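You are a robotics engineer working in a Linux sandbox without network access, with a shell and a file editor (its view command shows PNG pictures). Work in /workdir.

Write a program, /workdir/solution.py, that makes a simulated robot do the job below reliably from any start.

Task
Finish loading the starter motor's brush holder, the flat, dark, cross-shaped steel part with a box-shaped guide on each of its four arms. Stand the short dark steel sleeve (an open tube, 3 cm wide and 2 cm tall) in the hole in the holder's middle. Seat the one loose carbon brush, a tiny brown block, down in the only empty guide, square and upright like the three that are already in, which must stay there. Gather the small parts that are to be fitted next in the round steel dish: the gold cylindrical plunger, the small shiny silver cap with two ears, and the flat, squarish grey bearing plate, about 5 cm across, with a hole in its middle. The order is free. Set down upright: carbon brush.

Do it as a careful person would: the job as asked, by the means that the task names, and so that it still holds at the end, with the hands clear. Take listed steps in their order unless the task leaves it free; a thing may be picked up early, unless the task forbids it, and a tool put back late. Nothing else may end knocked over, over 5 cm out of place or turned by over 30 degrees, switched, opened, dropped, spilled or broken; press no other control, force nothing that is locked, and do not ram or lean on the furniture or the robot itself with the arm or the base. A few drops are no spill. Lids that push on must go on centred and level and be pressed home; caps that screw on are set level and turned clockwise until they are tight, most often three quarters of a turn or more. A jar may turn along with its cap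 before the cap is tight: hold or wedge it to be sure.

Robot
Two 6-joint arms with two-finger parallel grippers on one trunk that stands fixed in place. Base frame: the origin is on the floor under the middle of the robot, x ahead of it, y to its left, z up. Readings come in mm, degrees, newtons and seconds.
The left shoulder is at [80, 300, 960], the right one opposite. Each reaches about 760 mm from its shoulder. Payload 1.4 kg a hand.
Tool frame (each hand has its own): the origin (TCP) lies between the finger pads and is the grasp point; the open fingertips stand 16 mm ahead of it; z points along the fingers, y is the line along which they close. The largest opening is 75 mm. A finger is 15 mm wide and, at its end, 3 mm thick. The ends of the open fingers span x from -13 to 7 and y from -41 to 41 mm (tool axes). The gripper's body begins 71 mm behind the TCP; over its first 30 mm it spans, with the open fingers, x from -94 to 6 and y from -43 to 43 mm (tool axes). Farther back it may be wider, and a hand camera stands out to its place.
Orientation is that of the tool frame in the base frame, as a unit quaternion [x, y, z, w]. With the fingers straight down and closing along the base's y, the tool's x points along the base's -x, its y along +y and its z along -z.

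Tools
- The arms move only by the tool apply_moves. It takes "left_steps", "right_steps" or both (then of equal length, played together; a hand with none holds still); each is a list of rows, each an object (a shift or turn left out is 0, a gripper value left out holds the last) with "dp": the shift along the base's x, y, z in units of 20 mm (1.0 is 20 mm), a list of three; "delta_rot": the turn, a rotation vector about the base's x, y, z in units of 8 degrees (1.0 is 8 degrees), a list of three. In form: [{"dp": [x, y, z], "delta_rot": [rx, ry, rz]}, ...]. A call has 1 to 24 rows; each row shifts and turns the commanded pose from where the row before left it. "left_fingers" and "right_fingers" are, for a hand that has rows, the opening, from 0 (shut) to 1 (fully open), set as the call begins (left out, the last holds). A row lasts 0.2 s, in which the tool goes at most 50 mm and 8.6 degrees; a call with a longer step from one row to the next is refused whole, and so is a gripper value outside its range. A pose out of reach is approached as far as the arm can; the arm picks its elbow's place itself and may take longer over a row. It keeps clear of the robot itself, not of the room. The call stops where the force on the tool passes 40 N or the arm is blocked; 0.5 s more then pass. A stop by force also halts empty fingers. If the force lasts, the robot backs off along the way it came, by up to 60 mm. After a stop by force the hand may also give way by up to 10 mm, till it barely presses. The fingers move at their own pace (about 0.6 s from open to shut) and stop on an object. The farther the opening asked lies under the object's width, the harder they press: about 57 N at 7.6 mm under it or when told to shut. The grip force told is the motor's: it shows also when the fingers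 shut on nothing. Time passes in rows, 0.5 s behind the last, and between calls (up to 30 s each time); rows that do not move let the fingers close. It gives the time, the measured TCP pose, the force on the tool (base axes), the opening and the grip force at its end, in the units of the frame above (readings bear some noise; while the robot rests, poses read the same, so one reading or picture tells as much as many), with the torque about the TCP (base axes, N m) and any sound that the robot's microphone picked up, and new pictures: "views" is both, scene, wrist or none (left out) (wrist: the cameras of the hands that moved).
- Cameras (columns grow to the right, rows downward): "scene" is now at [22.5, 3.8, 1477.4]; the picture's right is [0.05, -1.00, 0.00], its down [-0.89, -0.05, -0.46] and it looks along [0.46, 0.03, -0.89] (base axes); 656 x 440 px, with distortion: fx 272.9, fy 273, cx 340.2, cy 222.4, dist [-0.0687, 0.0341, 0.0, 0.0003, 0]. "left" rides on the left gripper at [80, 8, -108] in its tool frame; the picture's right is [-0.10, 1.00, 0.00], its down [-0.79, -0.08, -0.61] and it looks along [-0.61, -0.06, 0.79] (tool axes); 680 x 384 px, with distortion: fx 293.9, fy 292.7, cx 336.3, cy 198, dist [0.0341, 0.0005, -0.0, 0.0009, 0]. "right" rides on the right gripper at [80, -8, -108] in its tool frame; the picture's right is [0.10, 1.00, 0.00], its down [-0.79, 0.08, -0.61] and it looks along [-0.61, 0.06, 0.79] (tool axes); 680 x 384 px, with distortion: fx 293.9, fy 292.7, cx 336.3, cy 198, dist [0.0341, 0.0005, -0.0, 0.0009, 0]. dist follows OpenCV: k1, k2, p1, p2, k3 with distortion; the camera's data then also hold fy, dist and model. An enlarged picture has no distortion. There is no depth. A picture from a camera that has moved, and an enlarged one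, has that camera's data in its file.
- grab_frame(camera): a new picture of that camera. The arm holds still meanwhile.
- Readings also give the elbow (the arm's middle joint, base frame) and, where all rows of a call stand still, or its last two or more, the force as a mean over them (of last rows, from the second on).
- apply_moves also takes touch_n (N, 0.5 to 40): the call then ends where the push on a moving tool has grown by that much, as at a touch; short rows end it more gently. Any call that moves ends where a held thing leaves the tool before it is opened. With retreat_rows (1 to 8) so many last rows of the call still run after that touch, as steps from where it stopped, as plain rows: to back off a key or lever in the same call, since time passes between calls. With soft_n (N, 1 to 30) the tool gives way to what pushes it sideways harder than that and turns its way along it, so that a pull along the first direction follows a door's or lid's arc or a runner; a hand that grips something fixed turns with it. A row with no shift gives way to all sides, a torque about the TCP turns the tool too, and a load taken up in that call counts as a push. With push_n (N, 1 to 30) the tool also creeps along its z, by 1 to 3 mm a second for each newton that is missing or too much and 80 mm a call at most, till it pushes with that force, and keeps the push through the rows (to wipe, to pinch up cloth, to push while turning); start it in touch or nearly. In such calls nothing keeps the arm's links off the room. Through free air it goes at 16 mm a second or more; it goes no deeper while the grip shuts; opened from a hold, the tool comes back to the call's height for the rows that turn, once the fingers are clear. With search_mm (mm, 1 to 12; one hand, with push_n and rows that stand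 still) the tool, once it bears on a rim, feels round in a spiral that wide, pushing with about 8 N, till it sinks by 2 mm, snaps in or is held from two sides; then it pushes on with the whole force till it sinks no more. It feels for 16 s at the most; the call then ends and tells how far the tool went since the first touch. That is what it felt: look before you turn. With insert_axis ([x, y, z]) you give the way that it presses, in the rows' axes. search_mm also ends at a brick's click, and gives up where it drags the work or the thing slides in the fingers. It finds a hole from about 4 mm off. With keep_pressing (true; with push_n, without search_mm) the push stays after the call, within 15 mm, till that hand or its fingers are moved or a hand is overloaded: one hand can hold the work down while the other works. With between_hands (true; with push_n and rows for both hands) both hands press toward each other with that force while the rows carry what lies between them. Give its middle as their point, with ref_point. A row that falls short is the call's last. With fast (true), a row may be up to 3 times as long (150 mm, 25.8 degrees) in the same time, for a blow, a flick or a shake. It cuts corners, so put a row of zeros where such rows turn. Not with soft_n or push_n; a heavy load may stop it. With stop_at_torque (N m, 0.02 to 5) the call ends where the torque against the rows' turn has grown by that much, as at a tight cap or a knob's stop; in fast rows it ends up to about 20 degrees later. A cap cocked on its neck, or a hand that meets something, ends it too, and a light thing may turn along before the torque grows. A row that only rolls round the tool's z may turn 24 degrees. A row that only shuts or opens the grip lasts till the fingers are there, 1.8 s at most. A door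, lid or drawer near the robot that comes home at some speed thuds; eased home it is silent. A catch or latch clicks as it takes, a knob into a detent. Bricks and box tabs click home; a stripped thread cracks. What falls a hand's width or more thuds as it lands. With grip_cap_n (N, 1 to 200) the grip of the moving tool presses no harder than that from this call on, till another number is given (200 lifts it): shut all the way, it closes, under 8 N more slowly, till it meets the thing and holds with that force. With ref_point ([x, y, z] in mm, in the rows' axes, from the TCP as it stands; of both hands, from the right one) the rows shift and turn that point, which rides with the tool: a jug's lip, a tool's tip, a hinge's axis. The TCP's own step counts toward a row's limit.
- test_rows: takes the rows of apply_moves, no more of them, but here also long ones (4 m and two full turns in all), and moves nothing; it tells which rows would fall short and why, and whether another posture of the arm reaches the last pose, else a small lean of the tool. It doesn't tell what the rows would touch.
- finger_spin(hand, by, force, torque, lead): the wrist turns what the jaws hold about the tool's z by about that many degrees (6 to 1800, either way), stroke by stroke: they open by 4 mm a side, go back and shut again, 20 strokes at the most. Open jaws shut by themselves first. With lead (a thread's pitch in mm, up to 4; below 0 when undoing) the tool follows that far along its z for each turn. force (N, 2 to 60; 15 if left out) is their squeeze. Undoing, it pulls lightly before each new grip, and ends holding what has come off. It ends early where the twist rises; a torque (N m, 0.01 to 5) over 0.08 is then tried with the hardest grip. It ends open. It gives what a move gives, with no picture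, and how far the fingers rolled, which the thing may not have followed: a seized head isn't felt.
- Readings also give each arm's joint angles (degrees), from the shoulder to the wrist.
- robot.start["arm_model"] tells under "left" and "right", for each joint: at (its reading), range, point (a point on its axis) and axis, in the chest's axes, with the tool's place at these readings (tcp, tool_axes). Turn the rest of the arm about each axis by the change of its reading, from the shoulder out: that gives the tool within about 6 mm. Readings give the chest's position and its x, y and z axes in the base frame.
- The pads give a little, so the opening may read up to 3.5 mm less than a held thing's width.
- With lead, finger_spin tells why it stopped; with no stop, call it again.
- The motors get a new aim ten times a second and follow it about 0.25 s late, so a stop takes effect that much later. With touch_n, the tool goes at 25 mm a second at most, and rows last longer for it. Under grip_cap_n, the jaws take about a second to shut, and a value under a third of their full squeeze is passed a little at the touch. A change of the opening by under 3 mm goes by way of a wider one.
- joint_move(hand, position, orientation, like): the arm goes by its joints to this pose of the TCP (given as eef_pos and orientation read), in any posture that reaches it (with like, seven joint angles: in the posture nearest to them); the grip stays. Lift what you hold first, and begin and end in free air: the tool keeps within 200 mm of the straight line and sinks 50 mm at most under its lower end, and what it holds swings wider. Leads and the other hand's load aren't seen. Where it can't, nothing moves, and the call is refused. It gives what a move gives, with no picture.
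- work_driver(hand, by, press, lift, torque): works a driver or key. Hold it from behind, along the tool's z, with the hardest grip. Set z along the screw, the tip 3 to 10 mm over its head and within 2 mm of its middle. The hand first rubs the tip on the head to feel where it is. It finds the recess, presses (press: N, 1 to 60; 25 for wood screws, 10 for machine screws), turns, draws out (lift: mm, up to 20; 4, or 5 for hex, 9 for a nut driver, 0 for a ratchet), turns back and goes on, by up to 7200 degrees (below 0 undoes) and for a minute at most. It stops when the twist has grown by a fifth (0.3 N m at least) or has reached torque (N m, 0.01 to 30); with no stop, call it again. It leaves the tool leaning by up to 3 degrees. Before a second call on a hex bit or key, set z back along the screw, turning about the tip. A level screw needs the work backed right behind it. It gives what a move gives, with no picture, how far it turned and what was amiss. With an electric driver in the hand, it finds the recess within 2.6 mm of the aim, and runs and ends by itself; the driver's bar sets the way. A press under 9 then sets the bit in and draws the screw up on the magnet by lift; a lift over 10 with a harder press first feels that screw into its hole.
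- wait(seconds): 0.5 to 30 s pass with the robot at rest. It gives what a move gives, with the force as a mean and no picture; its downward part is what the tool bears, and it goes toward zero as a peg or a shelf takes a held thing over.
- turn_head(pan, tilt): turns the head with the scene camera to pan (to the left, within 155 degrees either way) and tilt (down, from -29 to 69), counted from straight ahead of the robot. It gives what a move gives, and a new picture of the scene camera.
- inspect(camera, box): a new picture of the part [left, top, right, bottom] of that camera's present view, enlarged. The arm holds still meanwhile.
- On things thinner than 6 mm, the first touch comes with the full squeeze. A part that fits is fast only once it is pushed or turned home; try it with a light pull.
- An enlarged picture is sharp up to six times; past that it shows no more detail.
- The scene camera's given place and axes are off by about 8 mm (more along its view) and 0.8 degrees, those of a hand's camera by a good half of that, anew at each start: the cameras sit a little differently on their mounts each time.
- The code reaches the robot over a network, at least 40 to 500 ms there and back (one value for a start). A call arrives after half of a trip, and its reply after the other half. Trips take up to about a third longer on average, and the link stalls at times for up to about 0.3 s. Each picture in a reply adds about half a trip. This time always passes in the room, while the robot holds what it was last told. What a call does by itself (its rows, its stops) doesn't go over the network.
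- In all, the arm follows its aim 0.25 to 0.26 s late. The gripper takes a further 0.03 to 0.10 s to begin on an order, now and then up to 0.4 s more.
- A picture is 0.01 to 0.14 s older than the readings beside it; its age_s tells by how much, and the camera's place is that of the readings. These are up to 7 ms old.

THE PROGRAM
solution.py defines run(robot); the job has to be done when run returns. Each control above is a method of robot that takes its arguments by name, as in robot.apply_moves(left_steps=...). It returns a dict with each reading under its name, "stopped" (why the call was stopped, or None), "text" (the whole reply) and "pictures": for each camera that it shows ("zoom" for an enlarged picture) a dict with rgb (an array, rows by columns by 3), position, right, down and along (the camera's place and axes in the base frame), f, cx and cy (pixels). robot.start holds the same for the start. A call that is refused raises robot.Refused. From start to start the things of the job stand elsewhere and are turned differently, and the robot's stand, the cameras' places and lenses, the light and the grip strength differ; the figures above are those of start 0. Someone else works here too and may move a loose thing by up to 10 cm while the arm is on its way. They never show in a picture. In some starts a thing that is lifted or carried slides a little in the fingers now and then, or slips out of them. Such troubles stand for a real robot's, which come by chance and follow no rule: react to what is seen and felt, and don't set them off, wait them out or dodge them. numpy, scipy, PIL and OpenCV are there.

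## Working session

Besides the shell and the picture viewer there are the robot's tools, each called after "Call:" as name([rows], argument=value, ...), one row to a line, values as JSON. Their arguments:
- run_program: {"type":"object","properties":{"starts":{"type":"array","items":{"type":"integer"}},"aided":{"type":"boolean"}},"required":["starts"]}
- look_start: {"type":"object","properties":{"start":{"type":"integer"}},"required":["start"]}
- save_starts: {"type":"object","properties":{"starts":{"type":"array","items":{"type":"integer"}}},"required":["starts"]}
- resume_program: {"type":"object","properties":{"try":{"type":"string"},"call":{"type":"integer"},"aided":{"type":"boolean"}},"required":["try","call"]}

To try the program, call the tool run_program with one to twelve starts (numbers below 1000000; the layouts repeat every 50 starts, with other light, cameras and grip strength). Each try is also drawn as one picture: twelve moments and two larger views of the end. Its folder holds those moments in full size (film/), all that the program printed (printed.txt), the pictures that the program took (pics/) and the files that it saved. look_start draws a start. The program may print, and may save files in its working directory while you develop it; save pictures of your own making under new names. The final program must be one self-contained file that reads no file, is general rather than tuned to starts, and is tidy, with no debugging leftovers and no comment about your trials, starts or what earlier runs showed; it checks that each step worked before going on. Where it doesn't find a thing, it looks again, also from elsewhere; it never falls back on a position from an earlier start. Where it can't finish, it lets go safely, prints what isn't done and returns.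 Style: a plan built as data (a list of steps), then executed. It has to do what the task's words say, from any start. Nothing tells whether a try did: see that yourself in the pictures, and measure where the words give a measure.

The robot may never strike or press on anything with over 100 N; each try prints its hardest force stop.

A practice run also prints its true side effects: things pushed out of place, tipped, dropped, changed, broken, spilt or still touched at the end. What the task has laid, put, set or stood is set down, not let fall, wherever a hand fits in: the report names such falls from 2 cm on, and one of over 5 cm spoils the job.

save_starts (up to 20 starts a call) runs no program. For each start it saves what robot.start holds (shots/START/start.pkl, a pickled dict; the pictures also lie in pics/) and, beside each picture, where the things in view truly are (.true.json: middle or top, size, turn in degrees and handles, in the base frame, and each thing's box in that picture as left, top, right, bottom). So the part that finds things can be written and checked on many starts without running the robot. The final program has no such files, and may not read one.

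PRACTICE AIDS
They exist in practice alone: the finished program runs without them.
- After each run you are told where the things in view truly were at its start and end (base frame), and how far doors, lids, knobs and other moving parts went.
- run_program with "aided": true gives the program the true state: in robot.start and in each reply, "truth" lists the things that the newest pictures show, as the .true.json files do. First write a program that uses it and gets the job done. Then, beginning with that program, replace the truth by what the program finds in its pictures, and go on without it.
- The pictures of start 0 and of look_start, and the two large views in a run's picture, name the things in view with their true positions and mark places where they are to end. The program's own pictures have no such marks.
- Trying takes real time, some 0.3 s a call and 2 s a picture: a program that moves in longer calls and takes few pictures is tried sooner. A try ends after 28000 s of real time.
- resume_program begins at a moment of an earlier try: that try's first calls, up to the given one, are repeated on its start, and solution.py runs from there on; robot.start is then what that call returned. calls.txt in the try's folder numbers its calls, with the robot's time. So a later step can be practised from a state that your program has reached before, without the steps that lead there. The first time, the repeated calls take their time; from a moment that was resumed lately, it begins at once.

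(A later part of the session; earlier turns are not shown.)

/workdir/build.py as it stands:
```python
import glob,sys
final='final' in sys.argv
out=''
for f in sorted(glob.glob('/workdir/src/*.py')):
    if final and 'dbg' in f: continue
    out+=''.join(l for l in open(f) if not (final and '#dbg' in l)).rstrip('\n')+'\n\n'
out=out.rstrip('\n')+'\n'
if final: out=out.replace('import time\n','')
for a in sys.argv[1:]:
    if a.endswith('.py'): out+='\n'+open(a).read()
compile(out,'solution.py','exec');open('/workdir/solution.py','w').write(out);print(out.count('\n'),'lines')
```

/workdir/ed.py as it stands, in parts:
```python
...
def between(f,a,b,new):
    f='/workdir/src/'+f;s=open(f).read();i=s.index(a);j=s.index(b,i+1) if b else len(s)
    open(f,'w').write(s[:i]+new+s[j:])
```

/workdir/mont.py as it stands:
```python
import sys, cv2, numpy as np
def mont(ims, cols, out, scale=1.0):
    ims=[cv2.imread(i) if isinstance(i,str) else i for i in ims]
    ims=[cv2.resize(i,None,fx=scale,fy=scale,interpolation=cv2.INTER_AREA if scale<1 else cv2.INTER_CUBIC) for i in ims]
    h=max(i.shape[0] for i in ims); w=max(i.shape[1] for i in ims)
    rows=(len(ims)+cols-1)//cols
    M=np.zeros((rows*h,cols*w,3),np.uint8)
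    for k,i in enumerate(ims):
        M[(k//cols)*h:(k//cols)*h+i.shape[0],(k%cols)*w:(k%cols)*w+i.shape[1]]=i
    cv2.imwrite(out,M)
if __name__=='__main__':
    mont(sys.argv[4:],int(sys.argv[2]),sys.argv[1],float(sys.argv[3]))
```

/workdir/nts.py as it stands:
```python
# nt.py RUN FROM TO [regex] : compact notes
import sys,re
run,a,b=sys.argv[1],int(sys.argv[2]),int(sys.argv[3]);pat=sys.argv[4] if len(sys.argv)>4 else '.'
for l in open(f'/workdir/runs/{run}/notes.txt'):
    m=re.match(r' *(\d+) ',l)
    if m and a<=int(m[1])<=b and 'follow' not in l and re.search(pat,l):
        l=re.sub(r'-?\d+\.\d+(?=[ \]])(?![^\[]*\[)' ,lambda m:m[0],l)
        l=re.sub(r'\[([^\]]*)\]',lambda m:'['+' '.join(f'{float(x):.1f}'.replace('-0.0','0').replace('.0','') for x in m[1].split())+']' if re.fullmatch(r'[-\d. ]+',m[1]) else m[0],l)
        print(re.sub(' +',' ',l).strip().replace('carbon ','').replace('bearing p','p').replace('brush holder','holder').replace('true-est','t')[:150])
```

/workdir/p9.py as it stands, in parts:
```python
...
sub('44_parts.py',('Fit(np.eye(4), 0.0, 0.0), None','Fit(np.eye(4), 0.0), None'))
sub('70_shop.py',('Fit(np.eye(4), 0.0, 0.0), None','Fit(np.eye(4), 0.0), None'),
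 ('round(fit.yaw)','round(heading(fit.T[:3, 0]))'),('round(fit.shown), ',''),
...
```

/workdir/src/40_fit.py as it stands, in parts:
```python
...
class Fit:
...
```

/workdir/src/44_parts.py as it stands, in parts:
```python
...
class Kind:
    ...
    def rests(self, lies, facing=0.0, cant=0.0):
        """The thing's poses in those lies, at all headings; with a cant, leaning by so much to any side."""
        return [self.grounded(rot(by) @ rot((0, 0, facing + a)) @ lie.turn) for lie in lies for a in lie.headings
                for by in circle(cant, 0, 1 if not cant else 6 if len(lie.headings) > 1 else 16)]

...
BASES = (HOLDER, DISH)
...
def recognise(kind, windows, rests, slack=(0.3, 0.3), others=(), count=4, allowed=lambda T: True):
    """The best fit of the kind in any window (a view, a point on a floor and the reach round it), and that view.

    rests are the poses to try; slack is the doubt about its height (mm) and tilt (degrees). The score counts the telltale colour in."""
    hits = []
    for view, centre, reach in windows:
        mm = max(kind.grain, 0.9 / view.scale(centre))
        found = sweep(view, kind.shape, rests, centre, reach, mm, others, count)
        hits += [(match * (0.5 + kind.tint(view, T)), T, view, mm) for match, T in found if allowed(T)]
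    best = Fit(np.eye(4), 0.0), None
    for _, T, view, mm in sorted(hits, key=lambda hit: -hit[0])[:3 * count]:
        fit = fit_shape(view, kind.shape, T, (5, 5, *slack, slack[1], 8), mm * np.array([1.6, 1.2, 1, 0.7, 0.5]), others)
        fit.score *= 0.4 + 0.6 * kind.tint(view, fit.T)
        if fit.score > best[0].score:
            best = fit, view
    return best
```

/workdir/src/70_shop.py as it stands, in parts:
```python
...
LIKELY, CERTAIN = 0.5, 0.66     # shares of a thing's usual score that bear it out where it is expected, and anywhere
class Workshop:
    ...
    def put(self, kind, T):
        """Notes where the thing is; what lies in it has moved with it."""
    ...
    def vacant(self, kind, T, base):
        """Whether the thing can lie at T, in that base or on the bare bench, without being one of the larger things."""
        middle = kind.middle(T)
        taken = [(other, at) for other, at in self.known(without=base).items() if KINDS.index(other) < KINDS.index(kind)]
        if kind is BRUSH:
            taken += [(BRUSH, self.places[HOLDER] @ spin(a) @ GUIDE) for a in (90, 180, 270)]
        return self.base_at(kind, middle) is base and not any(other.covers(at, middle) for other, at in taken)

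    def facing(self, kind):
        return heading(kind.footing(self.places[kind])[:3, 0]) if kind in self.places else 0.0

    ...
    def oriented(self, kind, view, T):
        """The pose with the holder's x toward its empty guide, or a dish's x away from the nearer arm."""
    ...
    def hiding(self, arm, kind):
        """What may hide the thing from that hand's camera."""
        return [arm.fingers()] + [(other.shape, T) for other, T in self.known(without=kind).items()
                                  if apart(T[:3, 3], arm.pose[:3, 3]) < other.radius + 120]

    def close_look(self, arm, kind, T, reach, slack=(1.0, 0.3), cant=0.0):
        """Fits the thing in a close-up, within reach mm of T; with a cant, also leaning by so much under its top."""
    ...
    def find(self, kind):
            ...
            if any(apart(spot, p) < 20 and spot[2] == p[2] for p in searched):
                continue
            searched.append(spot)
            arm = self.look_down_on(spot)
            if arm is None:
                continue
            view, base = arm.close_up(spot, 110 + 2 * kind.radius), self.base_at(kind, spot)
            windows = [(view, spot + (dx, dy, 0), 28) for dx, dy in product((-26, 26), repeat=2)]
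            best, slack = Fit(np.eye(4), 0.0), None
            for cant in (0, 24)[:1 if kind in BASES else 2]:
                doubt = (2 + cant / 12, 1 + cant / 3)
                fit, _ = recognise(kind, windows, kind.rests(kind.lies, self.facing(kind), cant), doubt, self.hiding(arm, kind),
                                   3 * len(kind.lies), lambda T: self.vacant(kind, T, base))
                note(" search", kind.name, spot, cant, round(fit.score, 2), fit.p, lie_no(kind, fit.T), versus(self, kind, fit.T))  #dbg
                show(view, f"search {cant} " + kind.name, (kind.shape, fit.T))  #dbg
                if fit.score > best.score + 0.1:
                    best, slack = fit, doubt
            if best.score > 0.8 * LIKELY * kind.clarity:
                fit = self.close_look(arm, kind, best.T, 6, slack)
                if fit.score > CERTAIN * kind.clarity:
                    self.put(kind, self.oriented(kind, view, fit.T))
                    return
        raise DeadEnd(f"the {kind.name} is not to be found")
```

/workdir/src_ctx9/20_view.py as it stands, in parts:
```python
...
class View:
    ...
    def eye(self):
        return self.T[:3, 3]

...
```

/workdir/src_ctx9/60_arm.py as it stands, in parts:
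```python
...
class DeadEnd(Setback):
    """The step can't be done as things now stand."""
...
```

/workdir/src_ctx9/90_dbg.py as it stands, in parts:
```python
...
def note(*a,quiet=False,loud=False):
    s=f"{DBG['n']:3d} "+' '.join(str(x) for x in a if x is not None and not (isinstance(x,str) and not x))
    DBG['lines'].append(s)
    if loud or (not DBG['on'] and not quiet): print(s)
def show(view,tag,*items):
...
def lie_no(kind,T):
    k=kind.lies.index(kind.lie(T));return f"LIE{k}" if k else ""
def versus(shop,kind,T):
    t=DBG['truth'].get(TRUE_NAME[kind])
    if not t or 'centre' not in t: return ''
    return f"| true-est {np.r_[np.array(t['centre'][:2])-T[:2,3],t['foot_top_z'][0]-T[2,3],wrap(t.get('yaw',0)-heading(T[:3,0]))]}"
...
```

Call:
run_program(starts=[70,75,76,74,78,79], aided=true)

```text
start 70: the program ran to its end; ended at 1385 s after 476 calls; force stops 0; side effects: carbon brush tipped; picture: runs/026_start70/film.png
truly, at the start (base frame, mm): keeper sleeve middle [416.0, -39.0, 809.0], turned -93.0 degrees; bore of the brush holder top [520.0, -100.0, 800.0], turned -90.0 degrees; worn carbon brush middle [545.0, -189.0, 807.0], turned 86.0 degrees; right brush guide top [520.0, -126.0, 803.0], turned -90.0 degrees; solenoid plunger middle [361.0, 182.0, 809.0], turned -72.0 degrees; dish top [570.0, 100.0, 814.0], turned -90.0 degrees; shaft cap middle [611.0, -155.0, 807.0], turned 22.0 degrees; bearing plate middle [441.0, 250.0, 804.0], turned 91.0 degrees; steel parts dish middle [570.0, 100.0, 821.0], turned -90.0 degrees; carbon brush middle [495.0, -100.0, 810.0], turned -90.0 degrees; brush holder middle [520.0, -100.0, 806.0], turned -90.0 degrees; carbon brush middle [546.0, -100.0, 810.0], turned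 -90.0 degrees; carbon brush middle [520.0, -74.0, 810.0], turned -90.0 degrees; scrap of emery cloth middle [712.0, -165.0, 806.0], its own corners [[696.0, -122.0, 805.0], [692.0, -207.0, 807.0], [729.0, -208.0, 806.0], [732.0, -124.0, 807.0]], 94% lying open; starter armature middle [791.0, -60.0, 834.0], turned -131.0 degrees
truly, at the end (base frame, mm): keeper sleeve middle [519.0, -100.0, 809.0], turned -91.0 degrees; bore of the brush holder top [520.0, -100.0, 800.0], turned -90.0 degrees; worn carbon brush middle [517.0, -126.0, 816.0], turned 71.0 degrees; right brush guide top [520.0, -126.0, 803.0], turned -90.0 degrees; solenoid plunger middle [581.0, 133.0, 824.0], turned -22.0 degrees; dish top [570.0, 100.0, 814.0], turned -90.0 degrees; shaft cap middle [589.0, 79.0, 821.0], turned 71.0 degrees; bearing plate middle [543.0, 94.0, 818.0], turned 99.0 degrees; steel parts dish middle [570.0, 100.0, 821.0], turned -90.0 degrees
truly, parts that move: tester switch turns from -18 (shut) to 18 (open) degrees: -17.9 at the start, -17.9 to -17.9 on the way, -17.9 at the end; centre plate turns from 0 (shut) to 360 (open) degrees: 0 at the start, 0 to 0 on the way, 0 at the end; spring coil slides from 0 (shut) to 5 (open) mm: 0 at the start, 0 to 0 on the way, 0 at the end; shift fork turns from 0 (shut) to 22 (open) degrees: -0 at the start, -0 to -0 on the way, -0 at the end; drive pinion slides from 0 (shut) to 15 (open) mm: -0 at the start, -0 to -0 on the way, -0 at the end
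Not done: seat the carbon brush in the empty guide
476 calls 476 pics 229 wall 1157 cpu 530

start 75: the program ran to its end; ended at 711 s after 322 calls; force stops 0; side effects: none; picture: runs/026_start75/film.png
truly, at the start (base frame, mm): keeper sleeve middle [395.0, -127.0, 809.0], turned -48.0 degrees; bore of the brush holder top [470.0, -100.0, 800.0], turned -90.0 degrees; worn carbon brush middle [450.0, -306.0, 807.0], turned 41.0 degrees; right brush guide top [470.0, -126.0, 803.0], turned -90.0 degrees; solenoid plunger middle [370.0, 87.0, 809.0], turned 134.0 degrees; dish top [520.0, 100.0, 814.0], turned -90.0 degrees; shaft cap middle [548.0, -124.0, 807.0], turned 151.0 degrees; bearing plate middle [325.0, 249.0, 804.0], turned -62.0 degrees; steel parts dish middle [520.0, 100.0, 821.0], turned -90.0 degrees; carbon brush middle [445.0, -100.0, 810.0], turned -90.0 degrees; carbon brush middle [470.0, -74.0, 810.0], turned -90.0 degrees; brush holder middle [470.0, -100.0, 806.0], turned -90.0 degrees; carbon brush middle [496.0, -100.0, 810.0], turned -90.0 degrees
truly, at the end (base frame, mm): keeper sleeve middle [469.0, -100.0, 809.0], turned -44.0 degrees; bore of the brush holder top [470.0, -100.0, 800.0], turned -90.0 degrees; worn carbon brush middle [470.0, -125.0, 810.0], turned 89.0 degrees; right brush guide top [470.0, -126.0, 803.0], turned -90.0 degrees; solenoid plunger middle [535.0, 129.0, 823.0], turned 158.0 degrees; dish top [520.0, 100.0, 814.0], turned -90.0 degrees; shaft cap middle [539.0, 75.0, 821.0], turned 138.0 degrees; bearing plate middle [494.0, 94.0, 818.0], turned -43.0 degrees; steel parts dish middle [520.0, 100.0, 821.0], turned -90.0 degrees; tester switch middle [668.0, 532.0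, 824.0], turned to -17.9 degrees (shut -18.0, open 18.0)
truly, parts that move: tester switch turns from -18 (shut) to 18 (open) degrees: -17.9 at the start, -17.9 to -17.9 on the way, -17.9 at the end; spring coil slides from 0 (shut) to 5 (open) mm: 0 at the start, 0 to 0 on the way, 0 at the end; centre plate turns from 0 (shut) to 360 (open) degrees: 0 at the start, 0 to 0 on the way, 0 at the end
All steps are done.
322 calls 322 pics 152 wall 458 cpu 91

start 76: the program ran to its end; ended at 929 s after 379 calls; force stops 0; side effects: carbon brush tipped; picture: runs/026_start76/film.png
truly, at the start (base frame, mm): keeper sleeve middle [431.0, -91.0, 809.0], turned 102.0 degrees; bore of the brush holder top [520.0, -100.0, 800.0], turned -90.0 degrees; worn carbon brush middle [366.0, -284.0, 807.0], turned 96.0 degrees; right brush guide top [520.0, -126.0, 803.0], turned -90.0 degrees; solenoid plunger middle [433.0, 240.0, 809.0], turned -144.0 degrees; dish top [534.0, 93.0, 814.0], turned -176.0 degrees; shaft cap middle [561.0, -172.0, 807.0], turned -72.0 degrees; bearing plate middle [430.0, 340.0, 804.0], turned 135.0 degrees; steel parts dish middle [534.0, 93.0, 821.0], turned -176.0 degrees; carbon brush middle [495.0, -100.0, 810.0], turned -90.0 degrees; brush holder middle [520.0, -100.0, 806.0], turned -90.0 degrees; carbon brush middle [520.0, -74.0, 810.0], turned -90.0 degrees; carbon brush middle [546.0, -100.0, 810.0], turned -90.0 degrees
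truly, at the end (base frame, mm): keeper sleeve middle [521.0, -100.0, 809.0], turned -33.0 degrees; bore of the brush holder top [521.0, -100.0, 800.0], turned -90.0 degrees; worn carbon brush middle [524.0, -127.0, 812.0], turned 89.0 degrees; right brush guide top [521.0, -126.0, 803.0], turned -90.0 degrees; solenoid plunger middle [474.0, 147.0, 824.0], turned 159.0 degrees; dish top [454.0, 109.0, 814.0], turned -176.0 degrees; shaft cap middle [469.0, 79.0, 821.0], turned -75.0 degrees; bearing plate middle [423.0, 105.0, 818.0], turned 153.0 degrees; steel parts dish middle [454.0, 109.0, 821.0], turned -176.0 degrees
truly, parts that move: tester switch turns from -18 (shut) to 18 (open) degrees: -17.9 at the start, -17.9 to -17.9 on the way, -17.9 at the end; centre plate turns from 0 (shut) to 360 (open) degrees: 0 at the start, 0 to 0 on the way, 0 at the end; spring coil slides from 0 (shut) to 5 (open) mm: 0 at the start, 0 to 0 on the way, 0 at the end; shift fork turns from 0 (shut) to 22 (open) degrees: -0 at the start, -0 to -0 on the way, -0 at the end; drive pinion slides from 0 (shut) to 15 (open) mm: -0 at the start, -0 to -0 on the way, -0 at the end
Not done: seat the carbon brush in the empty guide
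379 calls 379 pics 200 wall 753 cpu 272

start 74: the program ran to its end; ended at 962 s after 413 calls; force stops 0; side effects: none; picture: runs/026_start74/film.png
truly, at the start (base frame, mm): keeper sleeve middle [424.0, 7.0, 809.0], turned 129.0 degrees; bore of the brush holder top [520.0, -50.0, 800.0], turned -90.0 degrees; worn carbon brush middle [575.0, -234.0, 807.0], turned -163.0 degrees; right brush guide top [520.0, -76.0, 803.0], turned -90.0 degrees; solenoid plunger middle [404.0, 112.0, 809.0], turned 151.0 degrees; dish top [547.0, 172.0, 814.0], turned 14.0 degrees; shaft cap middle [607.0, 40.0, 807.0], turned 166.0 degrees; bearing plate middle [441.0, 300.0, 804.0], turned -12.0 degrees; steel parts dish middle [547.0, 172.0, 821.0], turned 14.0 degrees; carbon brush middle [495.0, -50.0, 810.0], turned -90.0 degrees; brush holder middle [520.0, -50.0, 806.0], turned -90.0 degrees; carbon brush middle [546.0, -50.0, 810.0], turned -90.0 degrees; carbon brush middle [520.0, -24.0, 810.0], turned -90.0 degrees; scrap of emery cloth middle [712.0, -115.0, 806.0], its own corners [[696.0, -72.0, 805.0], [692.0, -157.0, 807.0], [729.0, -158.0, 806.0], [732.0, -74.0, 807.0]], 94% lying open
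truly, at the end (base frame, mm): keeper sleeve middle [513.0, -45.0, 816.0], turned 123.0 degrees; bore of the brush holder top [520.0, -50.0, 800.0], turned -90.0 degrees; worn carbon brush middle [521.0, -75.0, 810.0], turned -91.0 degrees; right brush guide top [520.0, -76.0, 803.0], turned -90.0 degrees; solenoid plunger middle [555.0, 205.0, 823.0], turned 165.0 degrees; dish top [547.0, 172.0, 814.0], turned 14.0 degrees; shaft cap middle [563.0, 153.0, 821.0], turned 155.0 degrees; bearing plate middle [518.0, 162.0, 818.0], turned -55.0 degrees; steel parts dish middle [547.0, 172.0, 821.0], turned 14.0 degrees
truly, parts that move: tester switch turns from -18 (shut) to 18 (open) degrees: -17.9 at the start, -17.9 to -17.9 on the way, -17.9 at the end; centre plate turns from 0 (shut) to 360 (open) degrees: 0 at the start, 0 to 0 on the way, 0 at the end; shift fork turns from 0 (shut) to 22 (open) degrees: -0 at the start, -0 to -0 on the way, -0 at the end; spring coil slides from 0 (shut) to 5 (open) mm: 0 at the start, 0 to 0 on the way, 0 at the end
Not done: stand the sleeve in the holder's middle
413 calls 413 pics 197 wall 637 cpu 157

start 78: the program ran to its end; ended at 1062 s after 471 calls; force stops 0; side effects: carbon brush tipped; picture: runs/026_start78/film.png
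truly, at the start (base frame, mm): keeper sleeve middle [445.0, -61.0, 809.0], turned -80.0 degrees; bore of the brush holder top [520.0, -100.0, 800.0], turned -90.0 degrees; worn carbon brush middle [407.0, -263.0, 807.0], turned 36.0 degrees; right brush guide top [520.0, -126.0, 803.0], turned -90.0 degrees; solenoid plunger middle [420.0, 94.0, 809.0], turned 77.0 degrees; dish top [570.0, 100.0, 814.0], turned -90.0 degrees; shaft cap middle [633.0, -68.0, 807.0], turned 11.0 degrees; bearing plate middle [406.0, 218.0, 804.0], turned 57.0 degrees; steel parts dish middle [570.0, 100.0, 821.0], turned -90.0 degrees; carbon brush middle [495.0, -100.0, 810.0], turned -90.0 degrees; brush holder middle [520.0, -100.0, 806.0], turned -90.0 degrees; carbon brush middle [520.0, -74.0, 810.0], turned -90.0 degrees; carbon brush middle [546.0, -100.0, 810.0], turned -90.0 degrees
truly, at the end (base frame, mm): keeper sleeve middle [520.0, -101.0, 809.0], turned -114.0 degrees; bore of the brush holder top [520.0, -100.0, 800.0], turned -90.0 degrees; worn carbon brush middle [395.0, -284.0, 804.0], turned -172.0 degrees; right brush guide top [520.0, -126.0, 803.0], turned -90.0 degrees; solenoid plunger middle [584.0, 132.0, 823.0], turned 158.0 degrees; dish top [570.0, 100.0, 814.0], turned -90.0 degrees; shaft cap middle [590.0, 77.0, 821.0], turned -11.0 degrees; bearing plate middle [542.0, 93.0, 818.0], turned -2.0 degrees; steel parts dish middle [570.0, 100.0, 821.0], turned -90.0 degrees
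truly, parts that move: tester switch turns from -18 (shut) to 18 (open) degrees: -17.9 at the start, -17.9 to -17.9 on the way, -17.9 at the end; spring coil slides from 0 (shut) to 5 (open) mm: 0 at the start, 0 to 0 on the way, 0 at the end; centre plate turns from 0 (shut) to 360 (open) degrees: 0 at the start, 0 to 0 on the way, 0 at the end; shift fork turns from 0 (shut) to 22 (open) degrees: -0 at the start, -0 to -0 on the way, -0 at the end; drive pinion slides from 0 (shut) to 15 (open) mm: -0 at the start, -0 to -0 on the way, -0 at the end
Not done: seat the carbon brush in the empty guide
471 calls 471 pics 245 wall 848 cpu 323

start 79: the program ran to its end; ended at 659 s after 276 calls; force stops 0; side effects: none; picture: runs/026_start79/film.png
truly, at the start (base frame, mm): keeper sleeve middle [440.0, -102.0, 809.0], turned 156.0 degrees; bore of the brush holder top [520.0, -100.0, 800.0], turned -90.0 degrees; right brush guide top [520.0, -126.0, 803.0], turned -90.0 degrees; solenoid plunger middle [433.0, 158.0, 809.0], turned 177.0 degrees; dish top [570.0, 100.0, 814.0], turned -90.0 degrees; shaft cap middle [536.0, -11.0, 807.0], turned 15.0 degrees; bearing plate middle [385.0, 273.0, 804.0], turned -57.0 degrees; steel parts dish middle [570.0, 100.0, 821.0], turned -90.0 degrees; carbon brush middle [495.0, -100.0, 810.0], turned -90.0 degrees; brush holder middle [520.0, -100.0, 806.0], turned -90.0 degrees; carbon brush middle [546.0, -100.0, 810.0], turned -90.0 degrees; carbon brush middle [520.0, -74.0, 810.0], turned -90.0 degrees; scrap of emery cloth middle [712.0, -165.0, 806.0], its own corners [[696.0, -122.0, 805.0], [692.0, -207.0, 807.0], [729.0, -208.0, 806.0], [732.0, -124.0, 807.0]], 94% lying open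; starter armature middle [791.0, -60.0, 834.0], turned -131.0 degrees
truly, at the end (base frame, mm): keeper sleeve middle [520.0, -100.0, 809.0], turned 156.0 degrees; bore of the brush holder top [520.0, -100.0, 800.0], turned -90.0 degrees; worn carbon brush middle [520.0, -125.0, 810.0], turned 90.0 degrees; right brush guide top [520.0, -126.0, 803.0], turned -90.0 degrees; solenoid plunger middle [591.0, 129.0, 823.0], turned 139.0 degrees; dish top [570.0, 100.0, 814.0], turned -90.0 degrees; shaft cap middle [590.0, 73.0, 821.0], turned 30.0 degrees; bearing plate middle [539.0, 111.0, 818.0], turned -103.0 degrees; steel parts dish middle [570.0, 100.0, 821.0], turned -90.0 degrees
truly, parts that move: tester switch turns from -18 (shut) to 18 (open) degrees: -17.9 at the start, -17.9 to -17.9 on the way, -17.9 at the end; centre plate turns from 0 (shut) to 360 (open) degrees: 0 at the start, 0 to 0 on the way, 0 at the end; spring coil slides from 0 (shut) to 5 (open) mm: 0 at the start, 0 to 0 on the way, 0 at the end
All steps are done.
276 calls 276 pics 138 wall 474 cpu 128
```

```bash
cd /workdir && for s in 70 74 78 76; do echo "== $s"; grep -E 'SABOT|SETBACK|route' runs/026_start$s/notes.txt | cut -c1-190 | tail -22; done
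```

```text
== 70
 13 route bearing plate 0.88 left lean 20 closing 1 dish [-24.00 -16.00  13.00] -160
 40 SABOTAGE bearing plate [445.0, 245.0, 804.0] tilt 0
 40 SETBACK lay the bearing plate in the dish *
 51 route bearing plate 0.58 left lean 20 closing 95 dish [-24.00 -16.00  13.00] 120
 74 route cap 1.66 right lean 49 closing 68 dish [ 28.00 -16.00  13.00] 60
101 SABOTAGE cap [605.0, -73.0, 807.0] tilt 0
101 SETBACK lay the cap in the dish *
113 route cap 1.82 left lean 49 closing 53 dish [ 28.00 -16.00  13.00] 60
138 route plunger 0.83 left lean 30 closing 18 dish [  0.00  32.00  13.00] 0
155 SABOTAGE plunger [581.0, 133.0, 824.0] tilt 6
155 SETBACK lay the plunger in the dish *
172 route carbon brush 0.78 right lean -35 closing -3 brush holder [ 26.00   0.00   3.00] 180
192 SABOTAGE carbon brush [518.0, -126.0, 816.0] tilt 51
192 SETBACK seat the carbon brush in the empty guide *
227 SETBACK seat the carbon brush in the empty guide the carbon brush is not to be found
237 route sleeve 0.54 right lean -35 closing -120 brush holder [ 0.00  0.00  0.00] 75
257 SABOTAGE sleeve [520.0, -100.0, 815.0] tilt 26
257 SETBACK stand the sleeve in the holder's middle *
276 route sleeve 0.52 right lean 3 closing -152 brush holder [ 0.00  0.00  0.00] 90
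367 SETBACK seat the carbon brush in the empty guide the carbon brush is not to be found
433 SETBACK seat the carbon brush in the empty guide the carbon brush is not to be found
== 74
 13 route bearing plate 0.37 left lean 10 closing 78 dish [-24.00 -16.00  13.00] 0
 38 SABOTAGE bearing plate [444.0, 300.0, 804.0] tilt 0
 38 SETBACK lay the bearing plate in the dish *
 49 route bearing plate 0.69 left lean 20 closing 168 dish [-24.00 -16.00  13.00] -40
 72 route cap 1.3 left lean 42 closing 76 dish [ 28.00 -16.00  13.00] -40
 89 SABOTAGE cap [604.0, 43.0, 807.0] tilt 0
 89 SETBACK lay the cap in the dish *
101 route cap 1.47 left lean 49 closing 89 dish [ 28.00 -16.00  13.00] -40
125 route plunger 0.4 left lean 20 closing 61 dish [  0.00  32.00  13.00] 180
142 SABOTAGE plunger [428.0, 132.0, 810.0] tilt 0
142 SETBACK lay the plunger in the dish *
153 route plunger 0.79 left lean 20 closing 64 dish [  0.00  32.00  13.00] 180
176 route carbon brush 1.75 right lean 30 closing 107 [ 530.00 -225.00  800.00] 120
203 SABOTAGE carbon brush [526.0, -231.0, 807.0] tilt 0
203 SETBACK seat the carbon brush in the empty guide *
216 route carbon brush 0.94 right lean -35 closing -149 brush holder [ 26.00   0.00   3.00] 0
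253 route sleeve 0.86 right lean -35 closing -120 brush holder [ 0.00  0.00  0.00] 75
274 SABOTAGE sleeve [513.0, -45.0, 816.0] tilt 32
274 SETBACK stand the sleeve in the holder's middle *
303 SETBACK stand the sleeve in the holder's middle the sleeve is not to be found
345 SETBACK stand the sleeve in the holder's middle the sleeve is not to be found
387 SETBACK stand the sleeve in the holder's middle the sleeve is not to be found
== 78
125 SABOTAGE carbon brush [395.0, -284.0, 804.0] tilt 136
125 SETBACK seat the carbon brush in the empty guide *
137 route carbon brush 1.29 right lean -10 closing 97 brush holder [ 26.00   0.00   3.00] 0
141 SETBACK seat the carbon brush in the empty guide the carbon brush is not where it should be
152 route carbon brush 1.43 right lean 10 closing 97 brush holder [ 26.00   0.00   3.00] 180
156 SETBACK seat the carbon brush in the empty guide the carbon brush is not where it should be
167 route carbon brush 1.69 right lean -10 closing 97 brush holder [ 26.00   0.00   3.00] 0
171 SETBACK seat the carbon brush in the empty guide the carbon brush is not where it should be
206 SETBACK seat the carbon brush in the empty guide the carbon brush is not to be found
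216 route sleeve 0.38 right lean -30 closing -135 brush holder [ 0.00  0.00  0.00] 90
238 SABOTAGE sleeve [461.0, -68.0, 815.0] tilt 90
238 SETBACK stand the sleeve in the holder's middle *
257 route sleeve 1.92 right lean -11 closing 44 [456.71 -48.10 805.94] -30
284 route sleeve 0.4 right lean -30 closing -135 brush holder [ 0.00  0.00  0.00] 60
378 SETBACK seat the carbon brush in the empty guide the carbon brush is not to be found
396 route carbon brush 1.14 right lean -20 closing 97 brush holder [ 26.00   0.00   3.00] 0
400 SETBACK seat the carbon brush in the empty guide the carbon brush is not where it should be
411 route carbon brush 1.33 right lean 0 closing 97 brush holder [ 26.00   0.00   3.00] 0
415 SETBACK seat the carbon brush in the empty guide the carbon brush is not where it should be
426 route carbon brush 1.49 right lean -20 closing 97 brush holder [ 26.00   0.00   3.00] 0
430 SETBACK seat the carbon brush in the empty guide the carbon brush is not where it should be
454 SETBACK seat the carbon brush in the empty guide no hand gets at the carbon brush
== 76
 12 route bearing plate 0.5 left lean 20 closing 134 dish [-24.00 -16.00  13.00] 120
 37 SABOTAGE bearing plate [445.0, 298.0, 804.0] tilt 0
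 37 SETBACK lay the bearing plate in the dish *
 48 route bearing plate 0.42 left lean 0 closing 37 dish [-24.00 -16.00  13.00] 180
 71 route cap 0.75 right lean 30 closing 92 dish [ 28.00 -16.00  13.00] 120
 97 SABOTAGE cap [557.0, -165.0, 807.0] tilt 0
 97 SETBACK lay the cap in the dish *
109 route cap 0.78 right lean 30 closing 122 dish [ 28.00 -16.00  13.00] 100
133 route plunger 0.26 left lean 10 closing 126 dish [  0.00  32.00  13.00] -160
152 SABOTAGE plunger [474.0, 147.0, 824.0] tilt 60
152 SETBACK lay the plunger in the dish *
178 route carbon brush 0.39 right lean -30 closing 7 brush holder [ 26.00   0.00   3.00] 180
196 SABOTAGE carbon brush [523.0, -127.0, 812.0] tilt 60
196 SETBACK seat the carbon brush in the empty guide *
243 SETBACK seat the carbon brush in the empty guide the carbon brush is not to be found
252 route sleeve 0.38 right lean -30 closing -135 brush holder [ 0.00  0.00  0.00] 90
275 SABOTAGE sleeve [496.0, -91.0, 817.0] tilt 24
275 SETBACK stand the sleeve in the holder's middle *
293 route sleeve 1.19 right lean -12 closing -2 brush holder [ 0.00  0.00  0.00] 45
346 SETBACK seat the carbon brush in the empty guide no hand gets at the carbon brush
363 SETBACK seat the carbon brush in the empty guide no hand gets at the carbon brush
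```

```bash
cd /workdir && python nts.py 026_start74 274 304 | cut -c1-200; python nts.py 026_start78 125 207 'spot carbon|sight|search|SETB' | cut -c1-200; ls runs/026_start74 runs/026_start78 runs/026_start70 runs/026_start76| grep -E 'search' | head -80 | tr '\n' ' '
```

```text
274 SABOTAGE sleeve [513.0, -45.0, 816.0] tilt 32
274 SETBACK stand the sleeve in the holder's middle *
287 spot holder 0.64 [521.3 -44.1 800] -89 | t [-1.3 -5.9 0 -0.8]
287 spot dish 0.55 [544.6 178.1 800] -14 | t [2.4 -6.1 0 28.1]
287 spot plunger 0.0 [0 0 0] 0 | t [555 205 814 165]
287 spot plate 0.0 [0 0 0] 0 | t [518 162 814 -55]
287 spot cap 0.0 [0 0 0] 0 | t [563 153 814 155]
287 spot sleeve 0.0 [0 0 0] 0 | t [513 -45 799 123]
287 spot brush 0.0 [0 0 0] 0 | t [521 -75 803 -91]
287 strays
291 bearings r [-0.2 -1.9 0.9 -0.1 -0.1 -0.2] [142 233 3]
292 search sleeve [525 -42.3 800] 0 0.29 [545.5 -50.7 815.3] LIE1 | t [-32.5 5.7 -16.3 -147.5]
292 search sleeve [525 -42.3 800] 24 0.32 [511.5 -37.7 807.5] | t [1.5 -7.3 -8.5 136.2]
293 sight sleeve 0.16 [2.5 -15.3 0.1 0.1 -0.1 -89.3] LIE1 | t [-35 21 -16.4 -57.7]
298 bearings l [0.4 0.4 0.1 0 -0.1 0.1] [127 155 0]
299 search sleeve [544.6 178.1 813] 0 0.14 [540.8 154.4 828.4] LIE1 | t [-27.8 -199.4 -29.4 -132.5]
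299 search sleeve [544.6 178.1 813] 24 0.21 [544.2 160.4 818.7] | t [-31.2 -205.4 -19.7 134.9]
302 bearings l [0.1 -1.5 -0.4 0.1 0 -0.1] [129 200 3]
303 search sleeve [630.2 206.1 800] 0 0.15 [663.5 170.4 815] LIE1 | t [-150.5 -215.4 -16 -79.4]
303 search sleeve [630.2 206.1 800] 24 0.16 [634.4 171.3 805.6] | t [-121.4 -216.3 -6.6 138.8]
303 SETBACK stand the sleeve in the holder's middle the sleeve is not to be found
125 SETBACK seat the brush in the empty guide *
137 spot brush 0.26 [396.7 -287.9 800] 7 | t [-1.7 3.9 -5 -179]
141 sight brush 0.2 [0.6 -6.5 5.5 17.7 -124.9 -126.3] LIE2 | t [-2.3 10.5 -10.5 -1.1]
141 SETBACK seat the brush in the empty guide the brush is not where it should be
152 spot brush 0.26 [396.8 -287.9 800] 7 | t [-1.8 3.9 -5 -178.9]
156 sight brush 0.09 [1.1 -1.2 0 0 0 -13.4] | t [-2.8 5.1 -5 -165.5]
156 SETBACK seat the brush in the empty guide the brush is not where it should be
167 spot brush 0.26 [396.7 -287.9 800] 7 | t [-1.7 3.9 -5 -179]
171 sight brush 0.13 [0 -6.6 5.4 -58.7 -77.9 -67.7] LIE3 | t [-1.7 10.6 -10.4 -93]
171 SETBACK seat the brush in the empty guide the brush is not where it should be
182 spot brush 0.25 [396.8 -287.9 800] 7 | t [-1.8 3.9 -5 -178.9]
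187 search brush [399 -289 800] 0 0.32 [397.1 -293.5 805.7] LIE4 | t [-2.1 9.5 -10.7 -179.5]
187 search brush [399 -289 800] 24 0.29 [395.5 -286.4 802.8] | t [-0.5 2.4 -7.8 88.5]
188 sight brush 0.38 [-0.1 -1.2 0 26 -178 0.5] LIE2 | t [-1.9 10.7 -10.6 -1.1]
194 search brush [564.6 100.5 813] 0 0.14 [599.4 140.4 818.3] LIE1 | t [-204.4 -424.4 -23.3 -173.2]
194 search brush [564.6 100.5 813] 24 0.33 [563.3 142.3 821.2] LIE3 | t [-168.3 -426.3 -26.2 28.3]
195 sight brush 0.03 [1.7 -0.6 -0.1 -45.3 -150.2 -3.2] LIE1 | t [-170 -425.7 -26.1 114.5]
200 search brush [518.2 -100 803] 0 0.21 [512.2 -120.9 808.4] LIE1 | t [-117.2 -163.1 -13.4 -166.5]
200 search brush [518.2 -100 803] 24 0.17 [527.2 -130 811.5] LIE2 | t [-132.2 -154 -16.5 -82.3]
206 search brush [653.2 116.3 800] 0 0.11 [661.3 119.6 799.7] | t [-266.3 -403.6 -4.7 -31.7]
206 search brush [653.2 116.3 800] 24 0.13 [672.5 113.3 805.3] LIE2 | t [-277.6 -397.3 -10.3 73.3]
206 SETBACK seat the brush in the empty guide the brush is not to be found
o171_search_0_plunger.jpg o171_search_24_plunger.jpg o208_search_0_carbon_brush.jpg o208_search_24_carbon_brush.jpg o213_search_0_carbon_brush.jpg o213_search_24_carbon_brush.jpg o219_search_0_carbon_brush.jpg o219_search_24_carbon_brush.jpg o226_search_0_carbon_brush.jpg o226_search_24_carbon_brush.jpg o275_search_0_sleeve.jpg o275_search_24_sleeve.jpg o323_search_0_carbon_brush.jpg o323_search_24_carbon_brush.jpg o328_search_0_carbon_brush.jpg o328_search_24_carbon_brush.jpg o334_search_0_carbon_brush.jpg o334_search_24_carbon_brush.jpg o341_search_0_carbon_brush.jpg o341_search_24_carbon_brush.jpg o348_search_0_carbon_brush.jpg o348_search_24_carbon_brush.jpg o353_search_0_carbon_brush.jpg o353_search_24_carbon_brush.jpg o359_search_0_carbon_brush.jpg o359_search_24_carbon_brush.jpg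 o366_search_0_carbon_brush.jpg o366_search_24_carbon_brush.jpg o389_search_0_carbon_brush.jpg o389_search_24_carbon_brush.jpg o394_search_0_carbon_brush.jpg o394_search_24_carbon_brush.jpg o400_search_0_carbon_brush.jpg o400_search_24_carbon_brush.jpg o407_search_0_carbon_brush.jpg o407_search_24_carbon_brush.jpg o414_search_0_carbon_brush.jpg o414_search_24_carbon_brush.jpg o419_search_0_carbon_brush.jpg o419_search_24_carbon_brush.jpg o425_search_0_carbon_brush.jpg o425_search_24_carbon_brush.jpg o432_search_0_carbon_brush.jpg o432_search_24_carbon_brush.jpg o455_search_0_carbon_brush.jpg o455_search_24_carbon_brush.jpg o460_search_0_carbon_brush.jpg o460_search_24_carbon_brush.jpg o466_search_0_carbon_brush.jpg o466_search_24_carbon_brush.jpg o473_search_0_carbon_brush.jpg o473_search_24_carbon_brush.jpg o292_search_0_sleeve.jpg o292_search_24_sleeve.jpg o299_search_0_sleeve.jpg o299_search_24_sleeve.jpg o303_search_0_sleeve.jpg o303_search_24_sleeve.jpg o317_search_0_sleeve.jpg o317_search_24_sleeve.jpg o324_search_0_sleeve.jpg o324_search_24_sleeve.jpg o328_search_0_sleeve.jpg o328_search_24_sleeve.jpg o334_search_0_sleeve.jpg o334_search_24_sleeve.jpg o341_search_0_sleeve.jpg o341_search_24_sleeve.jpg o345_search_0_sleeve.jpg o345_search_24_sleeve.jpg o359_search_0_sleeve.jpg o359_search_24_sleeve.jpg o366_search_0_sleeve.jpg o366_search_24_sleeve.jpg o370_search_0_sleeve.jpg o370_search_24_sleeve.jpg o376_search_0_sleeve.jpg o376_search_24_sleeve.jpg o383_search_0_sleeve.jpg o383_search_24_sleeve.jpg 
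```

```bash
cd /workdir && python mont.py v/a.jpg 2 0.75 runs/026_start74/o292_search_24_sleeve.jpg runs/026_start78/o188_*.jpg runs/026_start70/o208_search_24_carbon_brush.jpg $(ls runs/026_start76/o2[0-4]*search_24*.jpg | head -1) && ls runs/026_start76/o2[0-4]*
```

```text
runs/026_start76/o213_search_0_carbon_brush.jpg
runs/026_start76/o213_search_24_carbon_brush.jpg
runs/026_start76/o214_carbon_brush.jpg
runs/026_start76/o220_search_0_carbon_brush.jpg
runs/026_start76/o220_search_24_carbon_brush.jpg
runs/026_start76/o226_search_0_carbon_brush.jpg
runs/026_start76/o226_search_24_carbon_brush.jpg
runs/026_start76/o227_carbon_brush.jpg
runs/026_start76/o232_search_0_carbon_brush.jpg
runs/026_start76/o232_search_24_carbon_brush.jpg
runs/026_start76/o237_search_0_carbon_brush.jpg
runs/026_start76/o237_search_24_carbon_brush.jpg
runs/026_start76/o238_carbon_brush.jpg
runs/026_start76/o243_search_0_carbon_brush.jpg
runs/026_start76/o243_search_24_carbon_brush.jpg
```

View /workdir/v/a.jpg

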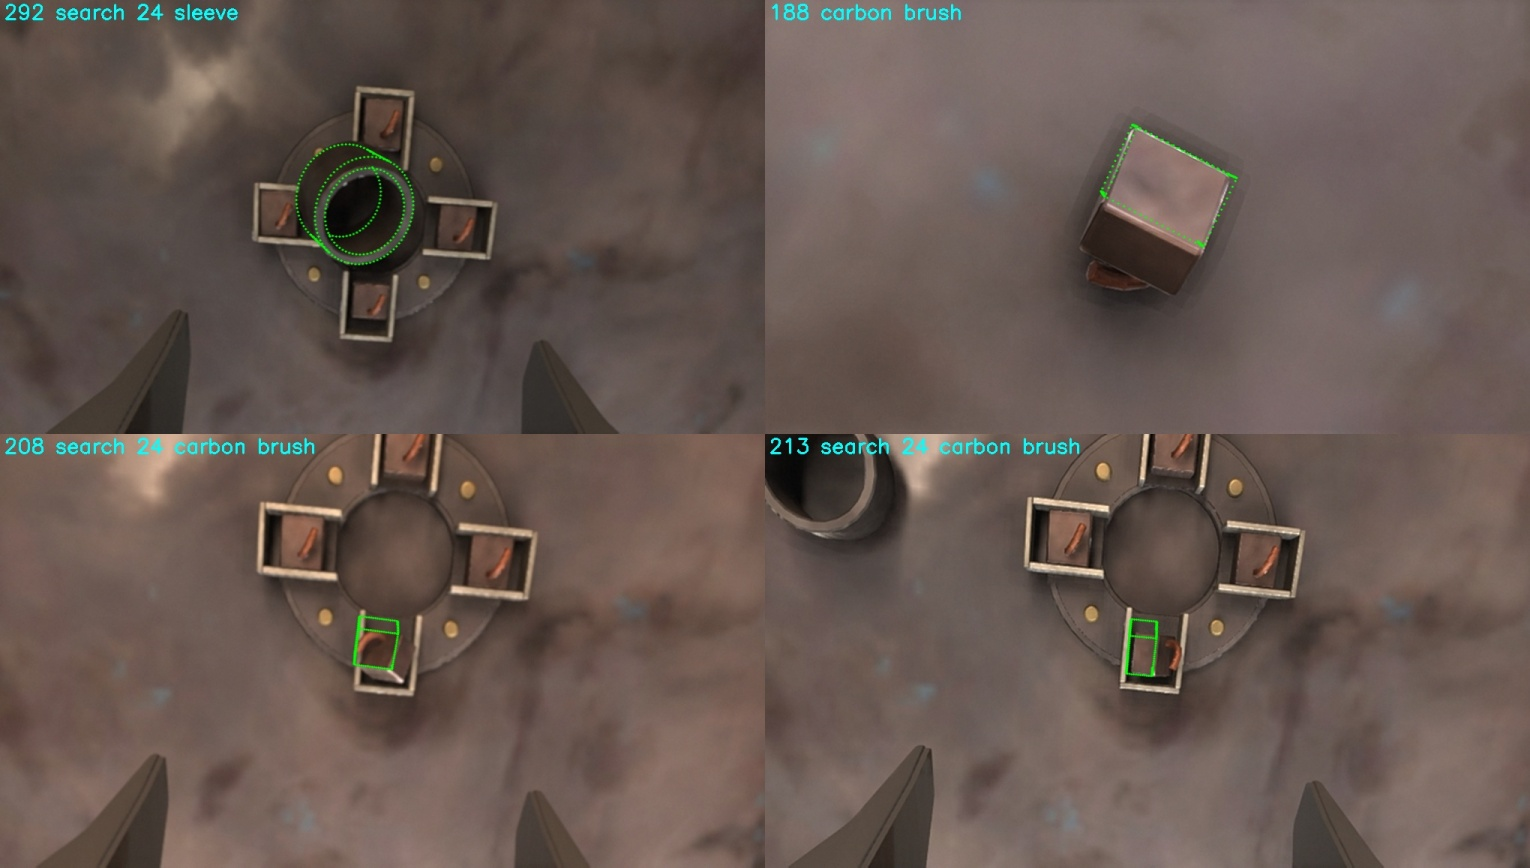

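```bash
cd /workdir && cat > p10.py <<'EOF'
from ed import *
between('70_shop.py','            best, slack = Fit(np.eye(4), 0.0), None\n','        raise DeadEnd(f"the {kind.name} is not to be found")','''            best = Fit(np.eye(4), 0.0)
            for cant in (0, 24)[:1 if kind in BASES else 2]:
                slack = (2 + cant / 12, 1 + cant / 3)
                fit, _ = recognise(kind, windows, kind.rests(kind.lies, self.facing(kind), cant), slack, self.hiding(arm, kind),
                                   3 * len(kind.lies), lambda T: self.vacant(kind, T, base))
                note(" search", kind.name, spot, cant, round(fit.score, 2), fit.p, lie_no(kind, fit.T), versus(self, kind, fit.T))  #dbg
                show(view, f"search {cant} " + kind.name, (kind.shape, fit.T))  #dbg
                if fit.score > 0.8 * LIKELY * kind.clarity:
                    fit = self.close_look(arm, kind, fit.T, 6, slack)
                    best = fit if fit.score > best.score + 0.1 else best
            if best.score > CERTAIN * kind.clarity:
                self.put(kind, self.oriented(kind, view, best.T))
                return
''')
EOF
python p10.py && python build.py && cat t18.py && python t18.py runs/02[034]_* runs/01[4-7]_* 2>&1 | cut -c1-170 | head -60
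```

```text
1963 lines
import pickle,sys,glob,numpy as np
for d in sys.argv[1:]:
    L=pickle.load(open(f'runs/{d}/log.pkl','rb'));held={'left':None,'right':None};out=[]
    for i,(n,kw,r) in enumerate(L):
        for h in held:
            if h+'_fingers' in kw:
                held[h]=(r[h+'_gripper_width'],r[h+'_grip_force']) if r[h+'_grip_force']>3 else None
                if held[h]: out.append(f"[{i}:{held[h][0]}/{held[h][1]:.0f}N]")
            elif held[h] and h+'_grip_force' in r:
                w,f=r[h+'_gripper_width'],r[h+'_grip_force']
                if abs(w-held[h][0])>0.35 or abs(f-held[h][1])>3:
                    out.append(f"{i}:{w}/{f:.0f}{'!' if r['stopped'] else ''}");held[h]=(w,f) if not r['stopped'] else None
    print(d[4:],*out)
Traceback (most recent call last):
  File "/workdir/t18.py", line 3, in <module>
    L=pickle.load(open(f'runs/{d}/log.pkl','rb'));held={'left':None,'right':None};out=[]
                  ~~~~^^^^^^^^^^^^^^^^^^^^^^^^^^
FileNotFoundError: [Errno 2] No such file or directory: 'runs/runs/020_start50/log.pkl'
```

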